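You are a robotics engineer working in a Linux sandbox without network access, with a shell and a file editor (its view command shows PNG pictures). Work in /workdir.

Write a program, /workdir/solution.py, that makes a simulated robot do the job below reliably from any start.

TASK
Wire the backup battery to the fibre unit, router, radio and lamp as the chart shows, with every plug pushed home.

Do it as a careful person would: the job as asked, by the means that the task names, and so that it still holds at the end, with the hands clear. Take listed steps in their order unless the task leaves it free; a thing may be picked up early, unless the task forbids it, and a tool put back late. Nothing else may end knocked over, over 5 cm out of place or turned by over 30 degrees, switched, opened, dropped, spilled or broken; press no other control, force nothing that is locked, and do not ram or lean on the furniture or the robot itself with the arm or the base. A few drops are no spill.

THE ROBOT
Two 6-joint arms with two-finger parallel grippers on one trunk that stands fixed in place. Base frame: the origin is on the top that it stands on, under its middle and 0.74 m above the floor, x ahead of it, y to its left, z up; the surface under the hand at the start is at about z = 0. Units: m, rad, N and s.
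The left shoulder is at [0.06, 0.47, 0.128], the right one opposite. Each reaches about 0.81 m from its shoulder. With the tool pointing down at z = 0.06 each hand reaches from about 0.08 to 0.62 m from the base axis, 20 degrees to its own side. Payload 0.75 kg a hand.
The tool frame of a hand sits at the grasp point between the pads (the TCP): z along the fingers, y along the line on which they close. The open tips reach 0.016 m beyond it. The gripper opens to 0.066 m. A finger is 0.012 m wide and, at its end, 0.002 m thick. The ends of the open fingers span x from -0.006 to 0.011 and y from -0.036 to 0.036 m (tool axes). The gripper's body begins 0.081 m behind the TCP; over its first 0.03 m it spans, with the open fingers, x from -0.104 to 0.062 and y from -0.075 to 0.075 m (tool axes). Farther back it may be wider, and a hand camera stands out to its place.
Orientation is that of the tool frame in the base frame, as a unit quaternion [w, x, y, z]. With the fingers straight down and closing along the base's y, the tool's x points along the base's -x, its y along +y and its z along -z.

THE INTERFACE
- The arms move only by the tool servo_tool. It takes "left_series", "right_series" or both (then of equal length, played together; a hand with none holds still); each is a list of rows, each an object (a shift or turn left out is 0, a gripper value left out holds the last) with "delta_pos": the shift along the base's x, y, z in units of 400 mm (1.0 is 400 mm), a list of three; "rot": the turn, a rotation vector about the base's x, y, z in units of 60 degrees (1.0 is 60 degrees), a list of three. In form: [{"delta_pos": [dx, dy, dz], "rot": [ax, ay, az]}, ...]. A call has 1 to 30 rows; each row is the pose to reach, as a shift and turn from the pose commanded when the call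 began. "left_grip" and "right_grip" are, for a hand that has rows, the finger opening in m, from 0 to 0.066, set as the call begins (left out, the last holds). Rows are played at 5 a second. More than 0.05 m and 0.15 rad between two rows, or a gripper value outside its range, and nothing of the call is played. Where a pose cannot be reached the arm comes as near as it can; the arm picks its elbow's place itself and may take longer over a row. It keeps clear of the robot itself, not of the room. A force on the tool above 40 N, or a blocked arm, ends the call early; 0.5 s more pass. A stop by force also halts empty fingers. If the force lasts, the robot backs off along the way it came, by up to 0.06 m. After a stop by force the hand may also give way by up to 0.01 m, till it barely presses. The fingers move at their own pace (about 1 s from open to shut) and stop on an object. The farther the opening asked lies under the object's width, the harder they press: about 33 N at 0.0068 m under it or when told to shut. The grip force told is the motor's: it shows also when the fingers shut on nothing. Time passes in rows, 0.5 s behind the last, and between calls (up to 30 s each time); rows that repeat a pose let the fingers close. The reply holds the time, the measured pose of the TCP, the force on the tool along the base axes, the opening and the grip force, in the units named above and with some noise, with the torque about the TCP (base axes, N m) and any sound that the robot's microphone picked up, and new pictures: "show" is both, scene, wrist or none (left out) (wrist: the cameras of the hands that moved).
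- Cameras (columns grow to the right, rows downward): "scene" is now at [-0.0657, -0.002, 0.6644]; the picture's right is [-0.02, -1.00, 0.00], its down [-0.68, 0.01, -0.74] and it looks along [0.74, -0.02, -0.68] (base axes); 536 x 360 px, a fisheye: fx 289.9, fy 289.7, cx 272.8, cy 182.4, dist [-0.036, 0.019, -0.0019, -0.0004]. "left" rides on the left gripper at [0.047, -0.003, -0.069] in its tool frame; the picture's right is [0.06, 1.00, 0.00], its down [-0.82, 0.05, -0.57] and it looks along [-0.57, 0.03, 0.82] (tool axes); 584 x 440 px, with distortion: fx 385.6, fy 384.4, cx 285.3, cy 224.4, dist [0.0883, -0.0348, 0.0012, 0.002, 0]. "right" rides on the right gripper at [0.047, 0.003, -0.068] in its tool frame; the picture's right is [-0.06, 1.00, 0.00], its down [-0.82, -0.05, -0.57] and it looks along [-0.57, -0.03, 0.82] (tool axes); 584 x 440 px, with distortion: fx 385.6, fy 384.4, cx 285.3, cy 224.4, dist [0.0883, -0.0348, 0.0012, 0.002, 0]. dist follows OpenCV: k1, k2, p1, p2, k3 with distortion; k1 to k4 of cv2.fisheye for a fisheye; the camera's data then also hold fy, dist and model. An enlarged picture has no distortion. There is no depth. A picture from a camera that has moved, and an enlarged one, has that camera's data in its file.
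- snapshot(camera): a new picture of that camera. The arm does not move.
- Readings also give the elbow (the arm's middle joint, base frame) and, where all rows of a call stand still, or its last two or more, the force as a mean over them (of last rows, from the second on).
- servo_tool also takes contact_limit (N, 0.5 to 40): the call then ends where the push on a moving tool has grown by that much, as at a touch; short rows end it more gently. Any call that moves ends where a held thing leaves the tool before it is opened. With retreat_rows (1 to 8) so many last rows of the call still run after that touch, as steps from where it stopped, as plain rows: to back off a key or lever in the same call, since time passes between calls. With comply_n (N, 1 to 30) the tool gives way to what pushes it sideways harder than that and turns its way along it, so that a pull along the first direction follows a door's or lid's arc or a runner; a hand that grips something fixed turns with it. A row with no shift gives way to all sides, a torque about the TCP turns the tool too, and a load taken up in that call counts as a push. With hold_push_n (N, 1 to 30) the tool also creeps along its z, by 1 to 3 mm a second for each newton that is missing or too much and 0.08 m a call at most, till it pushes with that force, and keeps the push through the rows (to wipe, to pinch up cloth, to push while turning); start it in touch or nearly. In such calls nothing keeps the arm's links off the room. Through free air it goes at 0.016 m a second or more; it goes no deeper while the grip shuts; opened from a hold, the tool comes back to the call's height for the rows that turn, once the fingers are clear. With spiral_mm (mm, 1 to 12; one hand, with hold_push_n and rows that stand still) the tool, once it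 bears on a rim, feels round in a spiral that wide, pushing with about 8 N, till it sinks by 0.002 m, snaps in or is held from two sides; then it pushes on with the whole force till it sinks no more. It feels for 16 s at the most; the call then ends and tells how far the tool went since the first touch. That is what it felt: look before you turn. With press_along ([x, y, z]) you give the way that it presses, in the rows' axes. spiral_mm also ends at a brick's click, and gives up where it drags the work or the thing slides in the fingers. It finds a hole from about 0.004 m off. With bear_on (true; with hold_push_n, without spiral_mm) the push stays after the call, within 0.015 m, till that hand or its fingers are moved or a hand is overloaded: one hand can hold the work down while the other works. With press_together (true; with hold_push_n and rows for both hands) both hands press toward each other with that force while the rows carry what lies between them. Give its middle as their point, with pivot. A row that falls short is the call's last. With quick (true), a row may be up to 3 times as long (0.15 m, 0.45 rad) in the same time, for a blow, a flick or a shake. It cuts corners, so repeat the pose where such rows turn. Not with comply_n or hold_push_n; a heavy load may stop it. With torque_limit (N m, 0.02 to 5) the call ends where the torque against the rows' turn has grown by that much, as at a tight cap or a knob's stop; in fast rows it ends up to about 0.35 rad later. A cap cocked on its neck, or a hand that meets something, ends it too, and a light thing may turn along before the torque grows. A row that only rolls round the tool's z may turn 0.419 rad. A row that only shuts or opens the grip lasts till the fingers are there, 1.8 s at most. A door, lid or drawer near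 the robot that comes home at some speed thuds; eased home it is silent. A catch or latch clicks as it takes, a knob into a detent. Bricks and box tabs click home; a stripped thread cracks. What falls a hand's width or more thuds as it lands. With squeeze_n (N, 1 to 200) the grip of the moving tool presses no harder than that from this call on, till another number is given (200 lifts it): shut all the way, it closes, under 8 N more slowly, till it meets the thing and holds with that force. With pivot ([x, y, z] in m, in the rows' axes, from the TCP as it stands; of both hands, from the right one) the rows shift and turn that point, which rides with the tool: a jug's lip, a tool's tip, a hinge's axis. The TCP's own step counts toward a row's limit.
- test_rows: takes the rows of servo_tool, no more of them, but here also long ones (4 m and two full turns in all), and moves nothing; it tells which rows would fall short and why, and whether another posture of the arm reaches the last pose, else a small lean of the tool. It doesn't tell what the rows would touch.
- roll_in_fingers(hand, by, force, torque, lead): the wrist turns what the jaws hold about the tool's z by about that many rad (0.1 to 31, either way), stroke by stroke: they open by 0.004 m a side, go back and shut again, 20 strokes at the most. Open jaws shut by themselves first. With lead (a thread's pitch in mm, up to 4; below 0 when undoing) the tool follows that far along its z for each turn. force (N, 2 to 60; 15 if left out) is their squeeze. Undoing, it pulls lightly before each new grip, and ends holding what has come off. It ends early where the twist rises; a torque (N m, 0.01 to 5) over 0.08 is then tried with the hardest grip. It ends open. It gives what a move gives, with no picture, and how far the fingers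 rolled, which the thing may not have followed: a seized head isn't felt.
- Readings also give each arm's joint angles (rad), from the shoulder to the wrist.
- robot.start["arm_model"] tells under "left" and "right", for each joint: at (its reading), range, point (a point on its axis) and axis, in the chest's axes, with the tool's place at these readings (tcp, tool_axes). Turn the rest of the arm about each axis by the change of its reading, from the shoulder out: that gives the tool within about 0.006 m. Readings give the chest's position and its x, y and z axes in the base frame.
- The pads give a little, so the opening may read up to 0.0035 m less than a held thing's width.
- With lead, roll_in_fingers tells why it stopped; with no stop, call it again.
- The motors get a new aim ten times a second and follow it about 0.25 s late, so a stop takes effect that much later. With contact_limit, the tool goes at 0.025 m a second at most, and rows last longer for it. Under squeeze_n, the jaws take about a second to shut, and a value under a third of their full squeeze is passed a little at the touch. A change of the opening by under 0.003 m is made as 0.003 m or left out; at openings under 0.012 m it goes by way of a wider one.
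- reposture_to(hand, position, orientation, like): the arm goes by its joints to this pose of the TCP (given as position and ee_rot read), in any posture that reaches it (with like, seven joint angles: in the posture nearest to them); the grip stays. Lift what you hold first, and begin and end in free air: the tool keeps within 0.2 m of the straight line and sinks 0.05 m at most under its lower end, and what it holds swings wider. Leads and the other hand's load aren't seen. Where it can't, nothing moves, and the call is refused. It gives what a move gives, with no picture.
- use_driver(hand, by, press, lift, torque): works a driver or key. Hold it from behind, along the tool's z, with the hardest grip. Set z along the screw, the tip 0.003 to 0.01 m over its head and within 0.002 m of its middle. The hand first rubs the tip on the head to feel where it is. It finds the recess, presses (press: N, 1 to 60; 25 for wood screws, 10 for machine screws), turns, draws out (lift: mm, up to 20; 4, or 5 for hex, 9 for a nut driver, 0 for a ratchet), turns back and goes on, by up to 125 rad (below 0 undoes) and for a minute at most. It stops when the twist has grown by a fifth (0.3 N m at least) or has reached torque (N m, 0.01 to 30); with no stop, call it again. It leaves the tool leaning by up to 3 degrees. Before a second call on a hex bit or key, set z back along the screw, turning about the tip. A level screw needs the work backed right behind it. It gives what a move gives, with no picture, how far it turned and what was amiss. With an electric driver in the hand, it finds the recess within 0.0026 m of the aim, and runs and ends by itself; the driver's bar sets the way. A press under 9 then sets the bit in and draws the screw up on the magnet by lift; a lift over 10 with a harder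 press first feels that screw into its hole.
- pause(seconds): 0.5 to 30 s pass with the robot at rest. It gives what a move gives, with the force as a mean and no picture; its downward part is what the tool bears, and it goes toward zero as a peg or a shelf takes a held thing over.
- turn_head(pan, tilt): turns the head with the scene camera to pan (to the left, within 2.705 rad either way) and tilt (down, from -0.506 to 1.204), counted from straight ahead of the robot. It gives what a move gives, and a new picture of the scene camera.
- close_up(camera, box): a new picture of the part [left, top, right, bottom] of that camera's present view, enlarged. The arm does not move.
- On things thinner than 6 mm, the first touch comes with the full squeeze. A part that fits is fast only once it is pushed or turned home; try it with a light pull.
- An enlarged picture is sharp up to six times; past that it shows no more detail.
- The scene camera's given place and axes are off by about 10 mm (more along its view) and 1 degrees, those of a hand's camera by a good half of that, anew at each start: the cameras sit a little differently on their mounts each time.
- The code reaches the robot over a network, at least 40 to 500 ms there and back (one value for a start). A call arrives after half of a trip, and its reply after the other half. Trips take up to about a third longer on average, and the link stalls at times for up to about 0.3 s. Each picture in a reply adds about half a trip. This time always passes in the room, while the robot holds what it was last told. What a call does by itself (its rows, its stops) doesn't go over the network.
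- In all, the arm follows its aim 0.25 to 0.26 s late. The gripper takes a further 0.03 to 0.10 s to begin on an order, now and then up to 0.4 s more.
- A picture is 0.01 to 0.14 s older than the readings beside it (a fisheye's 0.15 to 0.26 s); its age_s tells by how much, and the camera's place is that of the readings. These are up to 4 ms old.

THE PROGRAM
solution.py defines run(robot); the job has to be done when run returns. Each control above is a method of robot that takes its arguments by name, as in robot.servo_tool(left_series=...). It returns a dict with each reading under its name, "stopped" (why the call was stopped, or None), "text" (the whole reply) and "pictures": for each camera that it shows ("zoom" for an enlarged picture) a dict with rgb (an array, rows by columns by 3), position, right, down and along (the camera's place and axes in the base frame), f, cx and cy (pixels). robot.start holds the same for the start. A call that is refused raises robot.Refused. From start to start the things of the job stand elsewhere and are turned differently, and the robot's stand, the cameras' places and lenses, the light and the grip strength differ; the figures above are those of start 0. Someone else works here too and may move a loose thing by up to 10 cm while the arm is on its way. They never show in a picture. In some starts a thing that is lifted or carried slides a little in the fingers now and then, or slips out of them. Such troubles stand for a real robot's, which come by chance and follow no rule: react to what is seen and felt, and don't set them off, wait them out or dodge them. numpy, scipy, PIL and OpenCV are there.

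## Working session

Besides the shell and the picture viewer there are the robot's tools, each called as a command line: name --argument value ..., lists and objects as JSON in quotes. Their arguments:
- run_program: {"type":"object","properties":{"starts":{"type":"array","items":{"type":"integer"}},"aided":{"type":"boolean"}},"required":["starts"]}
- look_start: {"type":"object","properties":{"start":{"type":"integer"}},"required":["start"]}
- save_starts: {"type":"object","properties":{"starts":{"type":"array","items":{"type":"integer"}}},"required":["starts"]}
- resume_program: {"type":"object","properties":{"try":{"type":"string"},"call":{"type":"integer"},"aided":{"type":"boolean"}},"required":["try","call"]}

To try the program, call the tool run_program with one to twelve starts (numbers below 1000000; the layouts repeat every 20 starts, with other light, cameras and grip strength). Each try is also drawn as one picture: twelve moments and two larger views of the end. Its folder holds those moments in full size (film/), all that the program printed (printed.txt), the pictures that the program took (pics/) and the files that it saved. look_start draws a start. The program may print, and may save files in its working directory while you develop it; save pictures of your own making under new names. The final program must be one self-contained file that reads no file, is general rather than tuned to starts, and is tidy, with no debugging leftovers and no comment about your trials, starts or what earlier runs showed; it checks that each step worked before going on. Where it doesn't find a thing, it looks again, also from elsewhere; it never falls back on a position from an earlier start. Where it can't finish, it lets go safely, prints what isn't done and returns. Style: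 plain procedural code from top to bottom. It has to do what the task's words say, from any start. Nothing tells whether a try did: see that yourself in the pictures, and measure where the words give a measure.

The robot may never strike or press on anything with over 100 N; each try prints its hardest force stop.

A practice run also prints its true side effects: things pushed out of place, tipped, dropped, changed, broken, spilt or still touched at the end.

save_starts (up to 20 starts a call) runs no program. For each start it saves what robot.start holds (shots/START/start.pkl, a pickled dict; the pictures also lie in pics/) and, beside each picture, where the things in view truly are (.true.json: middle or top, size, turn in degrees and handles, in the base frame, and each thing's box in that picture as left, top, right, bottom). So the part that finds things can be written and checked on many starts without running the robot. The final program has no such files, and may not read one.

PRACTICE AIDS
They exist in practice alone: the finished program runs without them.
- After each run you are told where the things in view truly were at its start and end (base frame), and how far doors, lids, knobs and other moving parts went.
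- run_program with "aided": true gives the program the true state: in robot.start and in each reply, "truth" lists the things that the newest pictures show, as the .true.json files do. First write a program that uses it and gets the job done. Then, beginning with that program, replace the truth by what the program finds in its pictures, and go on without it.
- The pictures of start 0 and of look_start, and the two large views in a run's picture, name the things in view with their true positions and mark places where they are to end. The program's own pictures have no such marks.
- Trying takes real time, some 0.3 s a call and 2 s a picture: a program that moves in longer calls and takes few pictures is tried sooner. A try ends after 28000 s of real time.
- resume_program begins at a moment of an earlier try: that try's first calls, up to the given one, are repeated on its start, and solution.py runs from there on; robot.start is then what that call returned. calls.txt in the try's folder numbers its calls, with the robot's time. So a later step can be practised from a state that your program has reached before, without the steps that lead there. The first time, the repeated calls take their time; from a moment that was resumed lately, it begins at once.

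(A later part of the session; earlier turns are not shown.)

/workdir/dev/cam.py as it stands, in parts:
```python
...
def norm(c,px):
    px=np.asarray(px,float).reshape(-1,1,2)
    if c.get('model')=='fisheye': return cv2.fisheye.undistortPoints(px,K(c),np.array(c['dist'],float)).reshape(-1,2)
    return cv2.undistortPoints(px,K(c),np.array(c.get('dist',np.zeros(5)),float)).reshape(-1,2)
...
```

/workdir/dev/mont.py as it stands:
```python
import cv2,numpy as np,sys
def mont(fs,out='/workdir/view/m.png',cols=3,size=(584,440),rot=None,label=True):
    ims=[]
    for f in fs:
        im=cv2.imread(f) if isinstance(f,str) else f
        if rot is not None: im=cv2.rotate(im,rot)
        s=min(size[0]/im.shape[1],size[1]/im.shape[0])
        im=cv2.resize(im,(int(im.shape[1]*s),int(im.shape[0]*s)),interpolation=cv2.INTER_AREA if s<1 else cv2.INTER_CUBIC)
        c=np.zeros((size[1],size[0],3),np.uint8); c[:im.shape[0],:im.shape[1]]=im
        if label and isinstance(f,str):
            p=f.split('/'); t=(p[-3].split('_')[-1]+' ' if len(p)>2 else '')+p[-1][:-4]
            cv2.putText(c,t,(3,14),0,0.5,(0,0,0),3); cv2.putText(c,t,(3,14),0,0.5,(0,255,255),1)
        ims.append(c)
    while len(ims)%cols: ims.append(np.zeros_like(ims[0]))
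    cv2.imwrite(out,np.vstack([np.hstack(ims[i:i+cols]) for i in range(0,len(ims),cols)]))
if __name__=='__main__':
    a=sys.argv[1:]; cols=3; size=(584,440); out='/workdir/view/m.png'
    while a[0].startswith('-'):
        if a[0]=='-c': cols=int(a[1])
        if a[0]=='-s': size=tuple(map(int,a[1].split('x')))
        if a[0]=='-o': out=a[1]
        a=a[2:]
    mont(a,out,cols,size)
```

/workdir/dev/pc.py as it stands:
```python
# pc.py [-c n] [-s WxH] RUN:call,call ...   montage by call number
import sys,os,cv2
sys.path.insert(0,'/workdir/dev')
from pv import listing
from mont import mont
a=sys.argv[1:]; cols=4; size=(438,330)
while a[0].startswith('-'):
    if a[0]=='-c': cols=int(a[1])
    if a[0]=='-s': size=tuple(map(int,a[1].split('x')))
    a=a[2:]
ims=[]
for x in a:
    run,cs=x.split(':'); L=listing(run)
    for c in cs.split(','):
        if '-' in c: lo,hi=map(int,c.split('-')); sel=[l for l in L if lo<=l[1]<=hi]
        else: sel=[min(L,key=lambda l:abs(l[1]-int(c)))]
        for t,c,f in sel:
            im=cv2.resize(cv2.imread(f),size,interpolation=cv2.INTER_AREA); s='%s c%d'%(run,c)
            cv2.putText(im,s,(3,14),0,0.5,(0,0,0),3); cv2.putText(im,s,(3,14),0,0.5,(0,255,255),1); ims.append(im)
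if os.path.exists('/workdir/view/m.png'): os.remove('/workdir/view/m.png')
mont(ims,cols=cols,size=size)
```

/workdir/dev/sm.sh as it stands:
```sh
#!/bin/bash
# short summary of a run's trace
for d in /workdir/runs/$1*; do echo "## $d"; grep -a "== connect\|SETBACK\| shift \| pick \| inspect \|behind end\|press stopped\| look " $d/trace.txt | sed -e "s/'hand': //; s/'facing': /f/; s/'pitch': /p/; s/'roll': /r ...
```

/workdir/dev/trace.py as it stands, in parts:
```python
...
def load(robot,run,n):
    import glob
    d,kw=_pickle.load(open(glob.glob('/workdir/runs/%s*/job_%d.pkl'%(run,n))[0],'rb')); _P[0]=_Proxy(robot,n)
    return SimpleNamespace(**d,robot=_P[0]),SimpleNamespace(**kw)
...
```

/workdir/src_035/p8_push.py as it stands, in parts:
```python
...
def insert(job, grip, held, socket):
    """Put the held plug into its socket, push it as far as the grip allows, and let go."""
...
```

View /workdir/view/m.png

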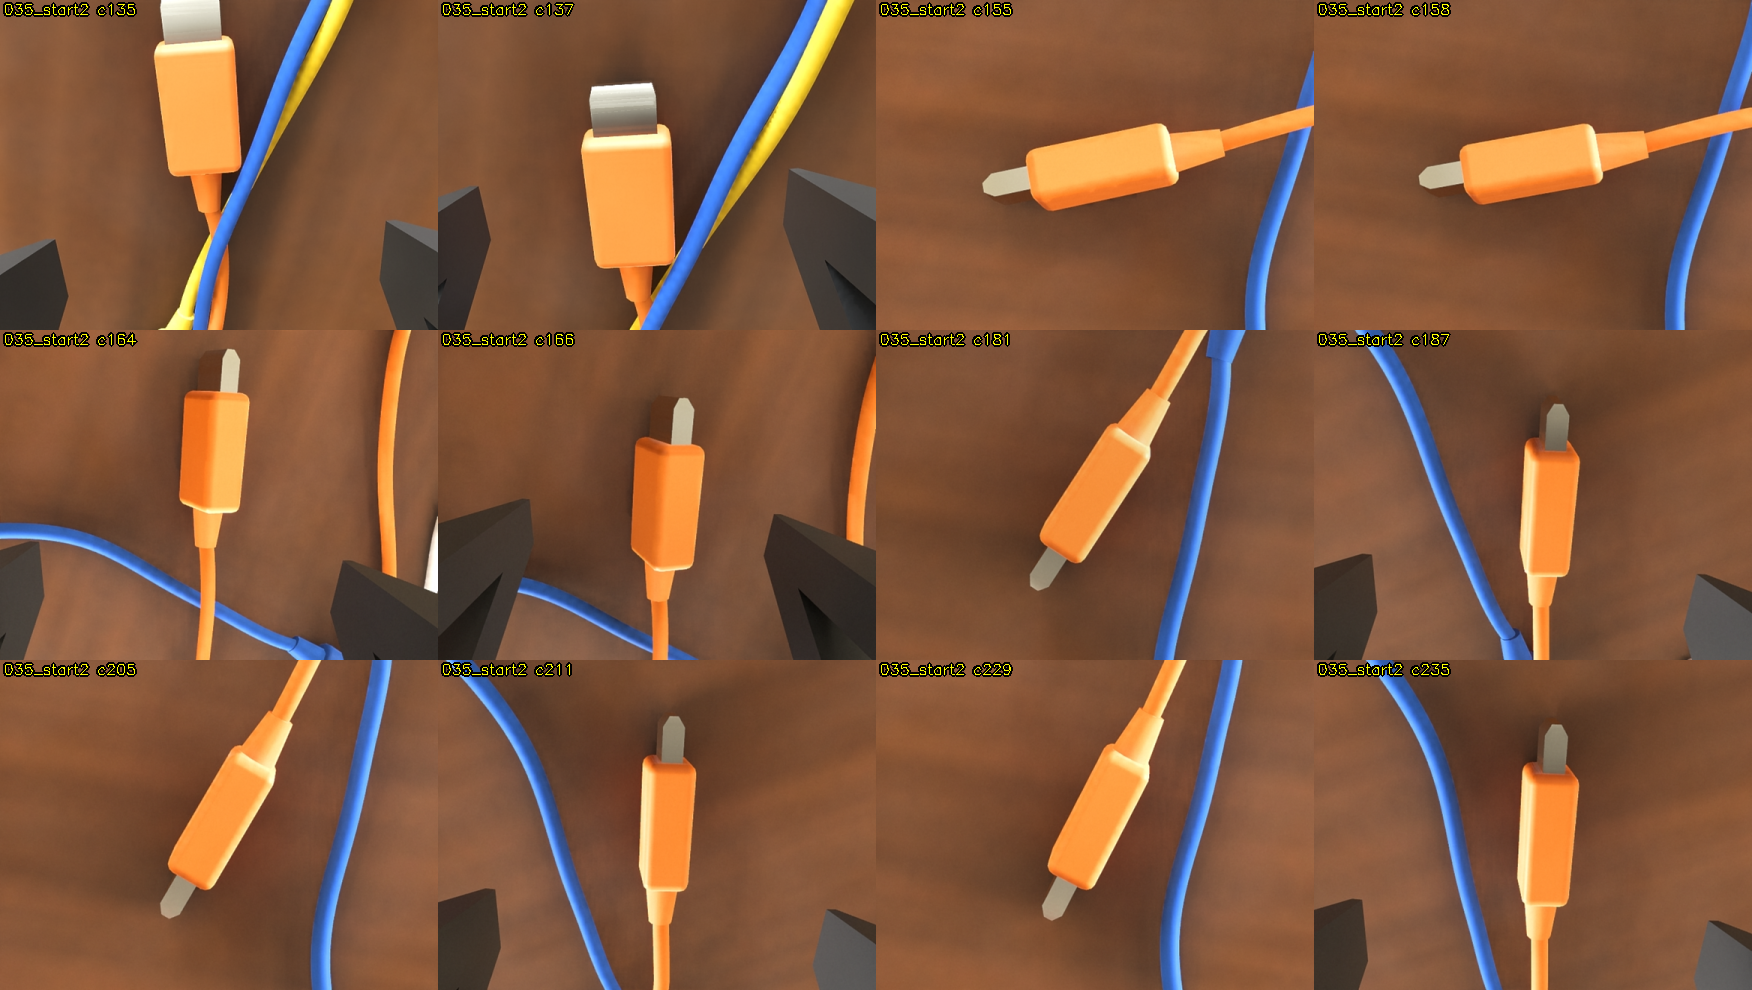

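```bash
cd /workdir; bash dev/sm.sh 035_start6 | cut -c1-150 | awk '$1>=186 && $1<=245 || $1>=700'; awk '$1>=200 && $1<=236' runs/035_start6/trace.txt | grep -a "drive\|sight" | cut -c1-150; awk '$1>=770 && $1<=778' runs/035_start6/trace.txt | cut -c1-200;  cat runs/035_start6/printed.txt; echo; awk '$1>=554 && $1<=572' runs/035_start5/trace.txt | cut -c1-200
```

```text
188 368 pick orange flat {'left', f180, p14, r0, l0} [0.4548 0.1473 0.006] 171.5 -0.005 [0 0] [0 0]
227 412 press stopped 17 
233 419 == connect USB B 419.4
235 421 inspect USB B {'left', f180, p18, r0, l0} 0.973 [8.197 -0.3483 -0.4525] [-0.000 0.394 -0.1297]
236 421 == connect USB A 421.4
238 426 look left 0.029 [[0.547 0.044 1.6] [0.546 0.074 1.171]]
241 429 shift [0.5524 0.050 -0.018] -86.3 to [0.443 0.1427 0.005] -175.9 {'left', f180, p10, r0}
244 434 pick white flat {'left', f180, p30, r-10} [0.5423 0.050 0.000] -86.26 0.008 [0 0] [0 0]
702 1120 pick orange round {'left', f0, p0, r0} [0.4677 0.2599 0.009] 67.92 -0.009 [0 0] [0 0]
715 1146 == connect lamp 1146
719 1158 look left 0.3757 [[0.434 0.3807 1.588]]
723 1163 pick orange round {'left', f180, p18, r20, l0} [0.4327 0.3805 0.007] 165 -0.005 [0 0] [0 0]
765 1213 == connect lamp 1213
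767 1215 inspect lamp {'left', f180, p18, r0, l0} 0.9559 [9.899 -0.4347 -0.5022] [-0.002 -0.4844 0.5734]
768 1215 == connect USB B 1215
770 1219 inspect USB B {'left', f180, p18, r0, l0} 0.3158 [-3.674 -0.7656 -0.3948] [-0.026 8.789 -0.3403]
772 1223 look left 0.1033 [[0.368 0.1153 1.585]]
775 1226 shift [0.3705 0.1164 0.007] -153.1 to [0.428 0.1176 0.005] -159.2 {'left', f0, p0, r0}
780 1240 pick orange flat {'left', f0, p-20, r0} [0.366 0.118 0.005] -153.1 -0.009 [0 0] [0 0]
792 1264 == connect USB B 1264
795 1272 look left 0.1176 [[0.376 0.1056 1.595]]
799 1277 pick orange flat {'left', f180, p18, r0, l0} [0.3762 0.1106 0.006] -148.7 -0.005 [0 0] [0 0]
841 1326 == connect USB B 1326
843 1328 inspect USB B {'left', f180, p18, r0, l0} 0.9756 [8.829 -0.1694 0.4084] [0.000 0.050 0.1059]
844 1328 == connect USB A 1328
846 1330 inspect USB A {'left', f180, p18, r0, l-20} 0.9582 [8.743 -0.6432 0.434] [0.068 -3.172 -2.451]
847 1330 == connect 9 V 1330
853 1347 inspect 9 V {'right', f180, p18, r0, l20} 0.9941 [10.5 0.1518 -1.065] [0.007 -1.024 -0.7427]
854 1347 == connect 12 V 1347
856 1349 inspect 12 V {'right', f180, p14, r0, l20} 0.9692 [10.58 0.6665 0.3561] [0.023 -2.629 -0.9852]
857 1349 == connect router 1349
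859 1352 inspect router {'right', f180, p18, r0, l0} 0.931 [9.818 1.213 -0.4484] [0.000 -0.090 -0.6223]
860 1352 == connect fibre unit 1352
862 1356 inspect fibre unit {'right', f180, p18, r0, l0} 0.984 [8.451 1.473 0.4672] [0.005 -0.3822 -1.386]
863 1356 == connect radio 1356
869 1371 inspect radio {'left', f180, p18, r0, l0} 0.9563 [6.097 0.4288 1.186] [-0.047 -4.097 1.319]
870 1371 == connect lamp 1371
872 1374 inspect lamp {'left', f180, p18, r0, l0} 0.9263 [9.105 -0.3514 -0.1625] [0.001 -0.3732 -0.3966]
873 1374 == connect USB B 1374
875 1378 inspect USB B {'left', f180, p18, r0, l0} 0.9721 [8.909 -0.045 0.4613] [0.000 0.047 0.1476]
876 1378 == connect USB A 1378
878 1381 inspect USB A {'left', f180, p18, r0, l-20} 0.9657 [8.626 -0.9897 0.2336] [0.061 -2.935 -2.384]
879 1381 == connect 9 V 1381
885 1397 inspect 9 V {'right', f180, p18, r0, l20} 0.9946 [10.64 0.7075 -0.8726] [0.005 -0.9712 -0.6322]
886 1397 == connect 12 V 1397
888 1400 inspect 12 V {'right', f180, p14, r0, l20} 0.9655 [10.37 0.6657 0.3084] [0.024 -2.453 -1.104]
889 1400 == connect router 1400
891 1403 inspect router {'right', f180, p18, r0, l0} 0.9371 [9.744 1.099 -0.4053] [-0.000 0.065 -0.5398]
892 1403 == connect fibre unit 1403
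894 1406 inspect fibre unit {'right', f180, p18, r0, l0} 0.9898 [8.678 1.487 0.6463] [0.004 -0.3514 -1.312]
895 1406 == connect radio 1406
901 1422 inspect radio {'left', f180, p18, r0, l0} 0.9557 [5.858 0.4885 1.077] [-0.048 -3.959 1.386]
902 1422 == connect lamp 1422
904 1425 inspect lamp {'left', f180, p18, r0, l0} 0.9436 [9.433 -0.5543 -0.4694] [0.002 -0.6898 -0.3991]
200 387  sight 0.9865 miss [-25.68 -0.6755 0.7119] gap 33.58 [-0.4172 0.022 -0.5349] at [316.3 102.5 41.83] [-0.1958 -2.949 0.2459] F [10.2 -11.2 -2.3
202 389  sight 0.973 miss [-19.18 -0.6064 -0.1427] gap 28.37 [-0.039 0.082 0.2008] at [316 102.6 42.05] [-0.1543 -2.861 0.2262] F [10.3 -11.4 -2.1]
205 392  sight 0.9661 miss [-13.35 -0.041 0.7004] gap 21.36 [0.2352 0.067 0.044] at [316 102.7 42.19] [-0.159 -2.854 0.2237] F [9.3 -10.7 -1.6]
207 394  sight 0.968 miss [-11.44 0.1982 0.3122] gap 19.98 [0.2161 0.100 0.078] at [316 102.4 42.16] [-0.1631 -2.847 0.2217] F [9.2 -10.2 -2.5]
209 396  sight 0.9611 miss [-7.229 1.434 -0.052] gap 16.26 [0.1964 0.1369 0.030] at [316 102.5 42.32] [-0.1661 -2.844 0.221] F [8.9 -9.4 -2.9]
211 398  sight 0.9434 miss [-2.426 -0.3772 0.5535] gap 10.74 [-0.032 0.005 0.003] at [316 102.5 42.22] [-0.1702 -2.839 0.2194] F [7.2 -8.6 -2.8]
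214 400  sight 0.9207 miss [0.4255 -0.8826 0.022] gap 8.49 [-0.1191 0.2061 -0.053] at [316 102.6 42.48] [-0.1777 -2.834 0.2147] F [9.8 -11.3 -2.5]
214 400 drive 2 [0.000 0.000] False slid 0.052
217 403  sight 0.9693 miss [2.96 -0.088 0.1945] gap 5.796 [0.061 0.052 0.4404] at [316 102.5 42.4] [-0.1837 -2.832 0.2112] F [15.8 -10.3 -0.6]
217 403 drive 5 [1.028 -0.1478] True slid 0.044
220 405  sight 0.9557 miss [5.322 -0.1648 -0.237] gap 3.964 [-0.071 -0.058 0.5904] at [316.2 102.4 43.23] [-0.1927 -2.832 0.2068] F [20.4 -13 -3.4]
220 405 drive 8 [1.404 -0.1783] True slid 0.014
223 407  sight 0.9833 miss [8.25 -0.092 0.060] gap 0.7666 [-0.3316 -0.3174 0.6359] at [315.9 102.3 42.58] [-0.1965 -2.831 0.2059] F [24.9 -12 -1.7]
223 407 drive 11 [1.934 -0.1447] True slid -0.067
226 410  sight 0.9736 miss [9.244 -0.2623 -0.241] gap 0.1498 [0.1823 -0.5053 -0.2032] at [315.9 102.2 43.18] [-0.1981 -2.831 0.2071] F [32.9 -16.2 -2.
226 410 drive 14 [2.421 0.040] True slid -0.084
229 412  sight 0.9698 miss [8.98 -0.215 -0.037] gap 0.1831 [0.2446 -0.4679 -0.3392] at [315.7 102.7 42.75] [-0.2054 -2.83 0.2035] F [-5.3 4.5 -2.3]
229 412 drive 17 [2.421 0.040] True slid -0.076
236 421  sight 0.975 miss [8.2 -0.084 0.3538] gap 0.1995 [0.004 0.3938 -0.1319] at [316 102.9 41.25] [-0.1497 -2.861 0.2286] F [-9.6 9.7 -0.7]
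770 1219 inspect USB B {'hand': 'left', 'facing': 180, 'pitch': 18, 'roll': 0, 'lean': 0, 'cost': np.float64(32.21422456996656)} 0.3158 [-3.674 -0.7656 -0.3948] [-0.026 8.789 -0.3403]
772 1223 look left 0.1033 [[0.368 0.1153 1.585]]
773 1223 recognise orange flat 1.645 0.9881 lead 0.8506 [0.3705 0.1164 0.007] bearing -153.1 tilt [-1.208 2.119] 2
775 1226 shift [0.3705 0.1164 0.007] -153.1 to [0.428 0.1176 0.005] -159.2 {'hand': 'left', 'facing': 0, 'pitch': 0, 'roll': 0}
Setback: the orange plug cannot be taken this way
Setback: the yellow plug cannot be taken this way
All eight plugs are home.

554 906 == connect fibre unit 905.6
558 919 inspect fibre unit {'hand': 'right', 'facing': 180, 'pitch': 18, 'roll': 0, 'lean': -10, 'cost': np.float64(30.912576406762316)} 0.9741 [7.544 -0.1374 3.376] [0.011 -2.585 -0.4876]
559 919  sight 0.7898 miss [7.544 -0.1354 1.62] gap 0.3864 [0.009 -2.584 -0.4867] at [315 -425.9 43.74] [-0.1558 -1.437 5.612] F [2 -0.2 3.6]
559 919 == connect radio 918.7
564 934 look left 0.4222 [[0.4475 0.3172 1.581]]
565 934 recognise white small 1.566 0.9108 lead 0.3752 [0.4494 0.316 0.009] bearing 109 tilt [-0.5709 -1.835] 2
567 939 shift [0.4494 0.316 0.009] 109 to [0.4135 0.1576 0.005] -136 {'hand': 'left', 'facing': 0, 'pitch': 0, 'roll': 0}
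571 946 recognise white small 1.266 0.9925 lead 1.266 [0.442 0.3203 0.008] bearing 109.4 tilt [0.5788 -0.4144] 6
571 946 pick white small {'hand': 'left', 'facing': 0, 'pitch': 0, 'roll': 0} [0.442 0.3203 0.008] 109.4 -0.009 [0 0] [0 0]
```

```bash
cd /workdir; bash dev/sm.sh 035_start6 | cut -c1-150 | awk '$1>=244 && $1<=702'; python3 dev/pc.py -c 4 035_start6:238,243,258,262,318,328,356,408,620,642,694,719
```

```text
244 434 pick white flat {'left', f180, p30, r-10} [0.5423 0.050 0.000] -86.26 0.008 [0 0] [0 0]
257 461 == connect USB A 461.3
259 464 look left 0.1427 [[0.447 0.1347 1.583]]
263 469 pick white flat {'left', f180, p18, r0, l0} [0.4517 0.1396 0.007] -164 -0.005 [0 0] [0 0]
299 510 press stopped 14 
305 518 == connect USB A 518.4
307 521 inspect USB A {'left', f180, p18, r0, l-20} 0.9704 [8.787 -0.6717 0.005] [0.005 0.9651 0.5559]
308 521 == connect 9 V 520.6
310 525 look left 0.029 [[0.517 0.1151 1.187]]
317 540 look right -0.1209 []
322 553 look left 0.1791 [[0.521 0.1131 1.266]]
328 567 shift [0.5172 0.1139 0.014] 13.16 to [0.428 -0.028 0.006] 180 {'left', f0, p10, r20}
335 582 pick yellow round {'left', f0, p-10, r0} [0.5147 0.1138 0.010] 12.96 -0.009 [17 0] [13 0]
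348 610 == connect 9 V 609.6
351 617 look left -0.028 [[0.439 0.021 1.592]]
358 630 pick yellow round {'right', f180, p18, r0, l20} [0.435 0.028 0.005] 66.97 -0.005 [0 0] [0 0]
398 679 press stopped 17 
404 686 == connect 9 V 685.6
406 687 inspect 9 V {'right', f180, p18, r0, l20} 0.9945 [10.49 0.6301 -1.212] [-0.004 0.3031 -1.522]
407 687 == connect 12 V 687.4
409 692 look right 0.029 [[0.491 0.022 1.6]]
414 699 pick blue round {'right', f180, p18, r10, l20} [0.4841 0.015 0.007] 81.88 -0.005 [0 0] [0 0]
453 744 press stopped 17 
459 752 == connect 12 V 751.5
461 753 inspect 12 V {'right', f180, p14, r0, l20} 0.9608 [10.41 0.893 0.1323] [0.000 -0.037 -1.116]
462 753 == connect router 753.2
464 758 look right -0.471 [[0.447 -0.424 1.595]]
467 763 shift [0.4478 -0.4241 0.010] -98.93 to [0.443 -0.1754 0.006] 136 {'right', f0, p0, r0}
470 769 pick blue round {'right', f0, p0, r0} [0.4429 -0.4241 0.009] -98.6 0.008 [0 0] [0 0]
483 795 == connect router 795.3
486 804 look right -0.1754 [[0.436 -0.2464 1.6]]
490 809 pick blue round {'right', f180, p18, r0, l0} [0.4344 -0.2531 0.006] -178.1 -0.005 [51 0] [3 0]
529 855 == connect router 855
531 857 inspect router {'right', f180, p18, r0, l0} 0.9531 [10.12 1.407 -0.6852] [-0.001 0.3066 -0.421]
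532 857 == connect fibre unit 856.7
534 861 look right -0.4711 []
536 864 look right -0.3211 []
538 868 look right -0.1711 [[0.548 -0.1401 1.477]]
543 879 pick yellow round {'right', f180, p18, r0, l0} [0.5333 -0.1432 0.009] 23.21 -0.005 [38 0] [9 0]
543 879 SETBACK the yellow plug cannot be taken this way
546 885 == connect fibre unit 884.8
549 891 shift [0.5333 -0.1432 0.009] 23.21 to [0.443 -0.3223 0.006] 180 {'right', f180, p0, r0}
553 899 pick yellow round {'right', f180, p10, r0} [0.5339 -0.1445 0.008] 22.64 0.008 [0 1] [0 1]
566 926 == connect fibre unit 926.2
568 930 look right -0.3223 [[0.46 -0.3203 1.595]]
572 934 pick yellow round {'right', f180, p18, r0, l0} [0.4564 -0.3232 0.012] 159.6 -0.005 [3 0] [3 0]
614 983 == connect fibre unit 983.3
616 985 inspect fibre unit {'right', f180, p18, r0, l0} 0.9901 [8.645 1.373 0.3716] [0.005 -0.393 -1.337]
617 985 == connect radio 985
622 999 look left 0.529 [[0.446 0.448 1.565]]
625 1004 shift [0.4465 0.4461 0.008] 96.42 to [0.413 0.2291 0.005] -136 {'left', f0, p0, r0}
628 1009 pick white small {'left', f0, p0, r0} [0.4429 0.445 0.007] 96.5 -0.009 [0 0] [0 0]
641 1036 == connect radio 1036
644 1045 look left 0.2291 [[0.396 0.2831 1.595]]
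648 1050 pick white small {'left', f180, p26, r0, l0} [0.3983 0.2837 0.007] 171.5 -0.005 [0 0] [0 0]
687 1098 == connect radio 1098
689 1100 inspect radio {'left', f180, p18, r0, l0} 0.9457 [5.837 0.3104 0.8343] [0.000 1.174 0.007]
690 1100 == connect lamp 1100
692 1104 look left 0.5289 []
694 1107 look left 0.3789 []
696 1110 look left 0.2289 [[0.471 0.2579 1.598]]
699 1114 shift [0.4705 0.2565 0.011] 67.75 to [0.443 0.3757 0.006] -136 {'left', f0, p0, r0}
702 1120 pick orange round {'left', f0, p0, r0} [0.4677 0.2599 0.009] 67.92 -0.009 [0 0] [0 0]
```

View /workdir/view/m.png

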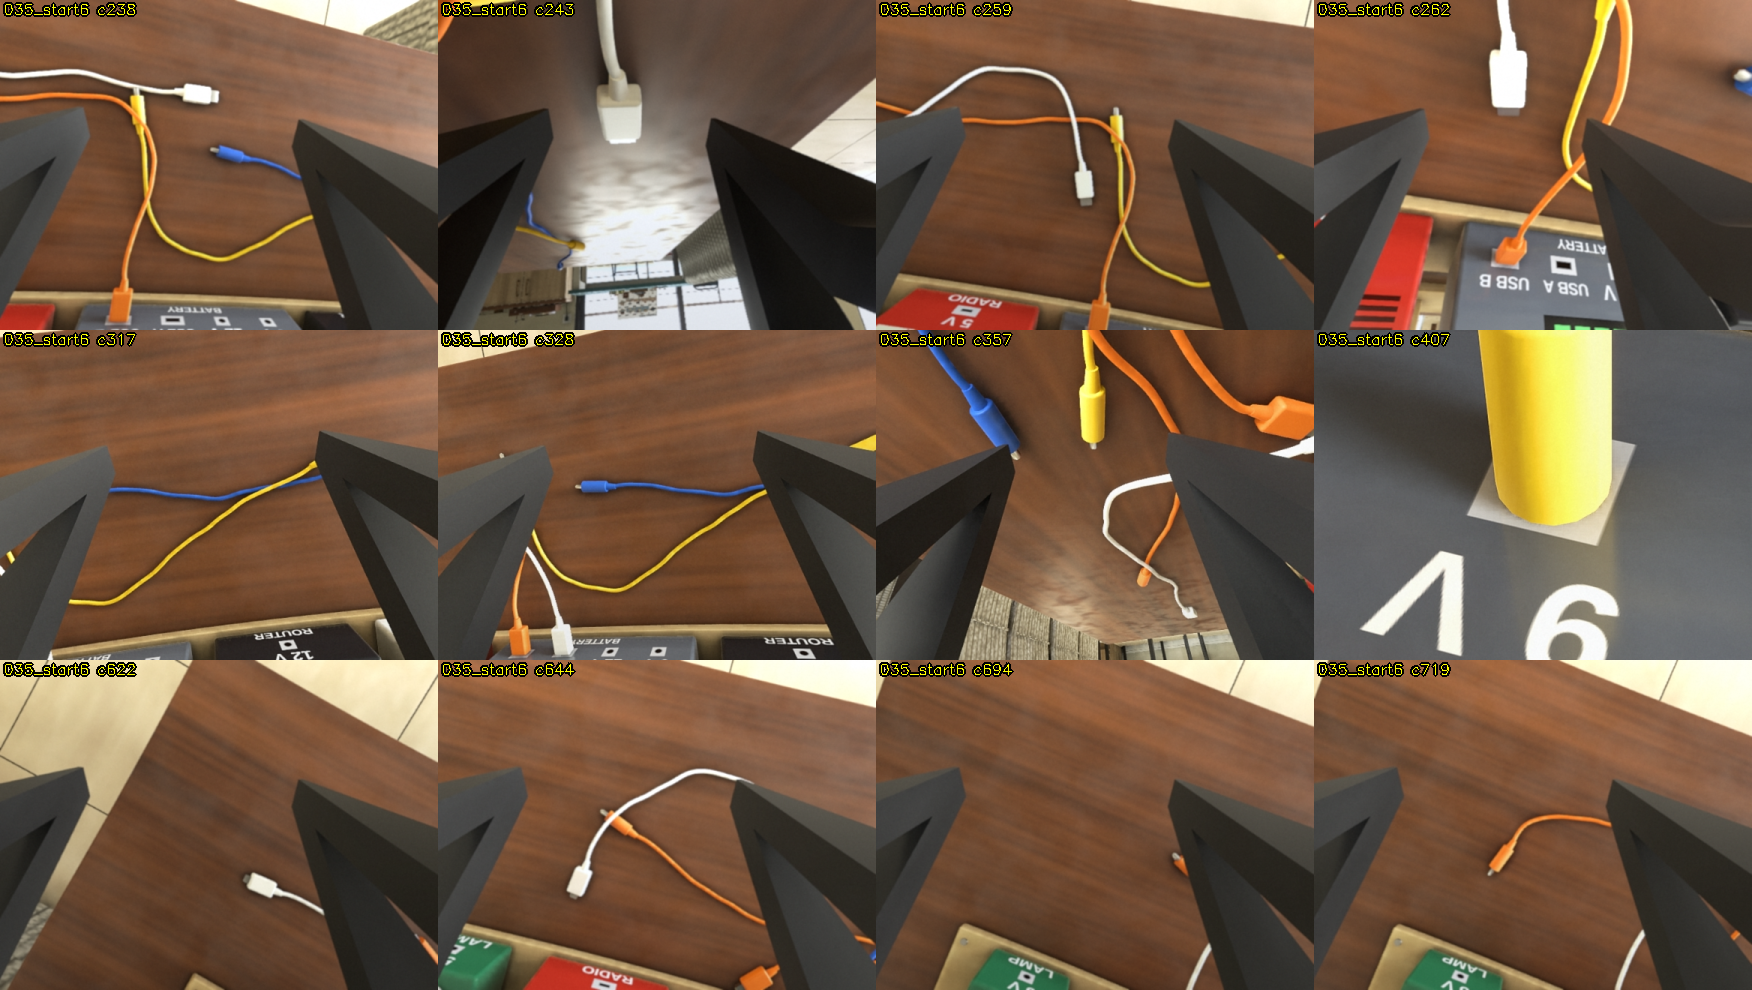

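```bash
cd /workdir; ls shots shots/0 shots/0/pics; python3 - <<'E'
import json,glob
for s in range(10):
    T={}
    for f in glob.glob(f'/workdir/shots/{s}/pics/*.true.json'):
        d=json.load(open(f))
        for t in (d if isinstance(d,list) else d.get('things',d)):
            T[t['name']]=t
    if s==0: print([ (k,v) for k,v in T.items()][:30][-3:])
    print(s,'; '.join('%s %s %s'%(k[:22],[round(x,2) for x in (v.get('middle') or v.get('top'))[:2]],v.get('turn',v.get('turn_deg'))) for k,v in T.items() if 'plug' in k))
E
python3 - <<'E'
import cv2,sys
sys.path.insert(0,'/workdir/dev')
from mont import mont
import glob
ims=[cv2.imread(sorted(glob.glob(f'/workdir/runs/{r}/film/*'))[0]) for r in ['035_start2','035_start5','035_start6','035_start7','035_start8','035_start9']]
print(ims[0].shape)
mont(ims,cols=3,size=(640,480))
E
```

```text
shots:
0
1
2
3
4
5
6
7
8
9

shots/0:
pics
start.pkl

shots/0/pics:
000_left.json
000_left.png
000_left.true.json
000_right.json
000_right.png
000_right.true.json
000_scene.json
000_scene.png
000_scene.true.json
[('white small flat plug', {'name': 'white small flat plug', 'centre': [0.548, 0.226, 0.005], 'size': [0.017, 0.01, 0.044], 'yaw': -7.0, 'tilt': 90, 'foot_top_z': [0.0, 0.011], 'box': [351, 261, 386, 277]}), ('orange lead', {'name': 'orange lead', 'centre': [0.457, 0.096, 0.003], 'corners': [[0.493, 0.314, 0.006], [0.493, 0.314, 0.006], [0.388, -0.109, 0.005], [0.388, -0.109, 0.005]], 'top_z': 0.006, 'box': [62, 142, 442, 235]}), ('orange flat plug', {'name': 'orange flat plug', 'centre': [0.377, -0.128, 0.005], 'size': [0.017, 0.01, 0.047], 'yaw': 148.0, 'tilt': 90, 'foot_top_z': [0.0, 0.011], 'box': [8, 113, 63, 147]})]
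(400, 640, 3)Traceback (most recent call last):
  File "<stdin>", line 9, in <module>
  File "<stdin>", line 9, in <genexpr>
TypeError: 'NoneType' object is not subscriptable
```

View /workdir/view/m.png

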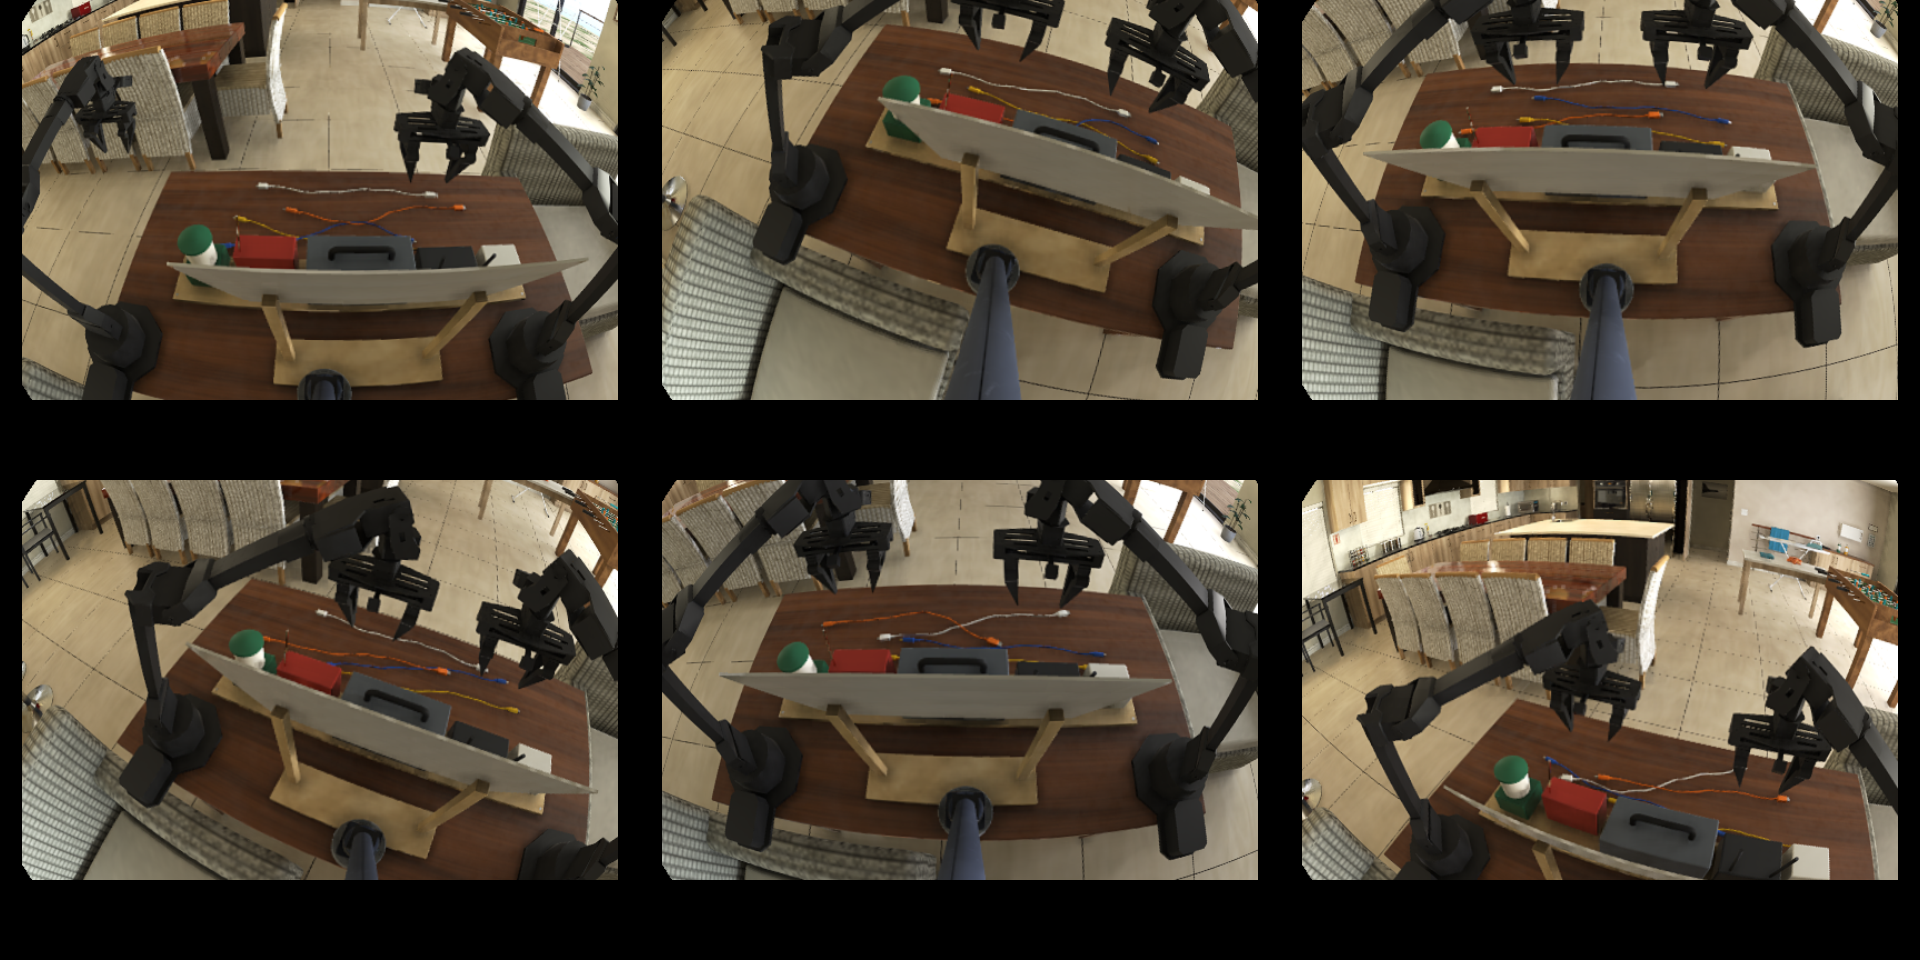

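```bash
cd /workdir; python3 - <<'E'
import json,glob,numpy as np
for s in range(10):
    T={}
    for f in glob.glob(f'/workdir/shots/{s}/pics/*.true.json'):
        d=json.load(open(f))
        for t in (d if isinstance(d,list) else d.get('things',d)):
            T[t['name']]=t
    if s==0: print(list(T))
    out=[]
    for c in('orange','white','yellow','blue'):
        ps=[np.array(v['centre']) for k,v in T.items() if c in k and 'plug' in k]
        out.append(c[0]+' '+' '.join('(%.2f,%.2f)'%tuple(p[:2]) for p in sorted(ps,key=lambda p:p[1]))+(' L%.3f'%np.linalg.norm(ps[0]-ps[1]) if len(ps)==2 else ''))
    print(s,' | '.join(out))
E
cat dev/driver.py; ls runs/035_start2/film; head -c 1500 runs/035_start2/printed.txt
```

```text
['yellow lead', 'yellow round plug', 'blue lead', 'blue round plug', 'white lead', 'white flat plug', 'white small flat plug', 'orange lead', 'orange flat plug']
0 o (0.38,-0.13) | w (0.48,-0.26) (0.55,0.23) L0.490 | y (0.39,-0.33) | b (0.42,-0.25)
1 o (0.48,-0.30) (0.37,0.17) L0.484 | w (0.42,-0.06) (0.52,0.42) L0.483 | y (0.35,-0.13) | b (0.39,-0.11)
2 o (0.50,-0.38) | w (0.55,-0.30) (0.57,0.19) L0.491 | y (0.35,-0.25) | b (0.39,-0.21)
3 o (0.47,-0.14) (0.43,0.35) L0.491 | w (0.43,-0.32) (0.58,0.14) L0.479 | y (0.38,0.20) | b (0.50,-0.12)
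4 o (0.38,-0.13) (0.32,0.36) L0.487 | w (0.52,-0.20) (0.53,0.27) L0.469 | y (0.32,-0.20) | b (0.46,-0.24)
5 o (0.33,-0.24) (0.36,0.25) L0.491 | w (0.50,-0.23) (0.47,0.25) L0.490 | y (0.38,-0.33) | b (0.44,-0.33)
6 o (0.44,-0.10) (0.38,0.38) L0.491 | w (0.56,-0.16) (0.54,0.33) L0.490 | y (0.36,-0.27) | b (0.44,-0.29)
7 o (0.50,-0.06) (0.41,0.42) L0.491 | w (0.56,-0.17) (0.57,0.32) L0.489 | y (0.46,-0.28) | b (0.54,-0.23)
8 o (0.42,-0.06) (0.49,0.40) L0.466 | w (0.53,-0.26) (0.43,0.22) L0.487 | y (0.35,-0.30) | b (0.39,-0.34)
9 o (0.49,-0.27) (0.43,0.22) L0.491 | w (0.57,-0.14) (0.39,0.30) L0.479 | y (0.35,-0.33) | b (0.35,-0.11)
def run(robot):
    job,k=load(robot,'032_start0',892); job.reading=job.robot.pause(seconds=0.5)
    hand,held,seen='right',k.held,k.seen
    def tr(tag):
        try:
            now=in_tool(SimpleNamespace(tool=tool_pose(job,hand)),seen.plug)
            view=close_up(job,hand,placed(box([0.0],*[(-0.014,0.014)]*2),seen.place,seen.axes))
        except Setback as e: print(e)
        trace(tag,tip_from(job,hand,held,seen)*1000,job.reading[hand+'_contact_force'],opening(job,hand))
    tr('start')
    for push in (12,18,24,30):
        press(job,hand,held,seen,6.0); tr('press')
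        ok=wiggle(job,hand,held,seen,push); print(job.reading['text'][:300]); print([k for k in job.reading]); tr('wiggle %d'%push)
        if not ok: break
    relax(job,hand); tr('relax')
    let_go(job,hand,0.026)
    inspect(job,job.sockets['9 V'])
00_0s.png
01_52s.png
02_109s.png
03_178s.png
04_277s.png
05_434s.png
06_715s.png
07_884s.png
08_1094s.png
09_1348s.png
10_1661s.png
11_1972s.png
Setback: the blue plug sits badly in the fingers
Setback: no loose orange plug is in sight
Not done: the plugs of USB B, USB A, 9 V, 12 V, router, fibre unit, radio, lamp
```

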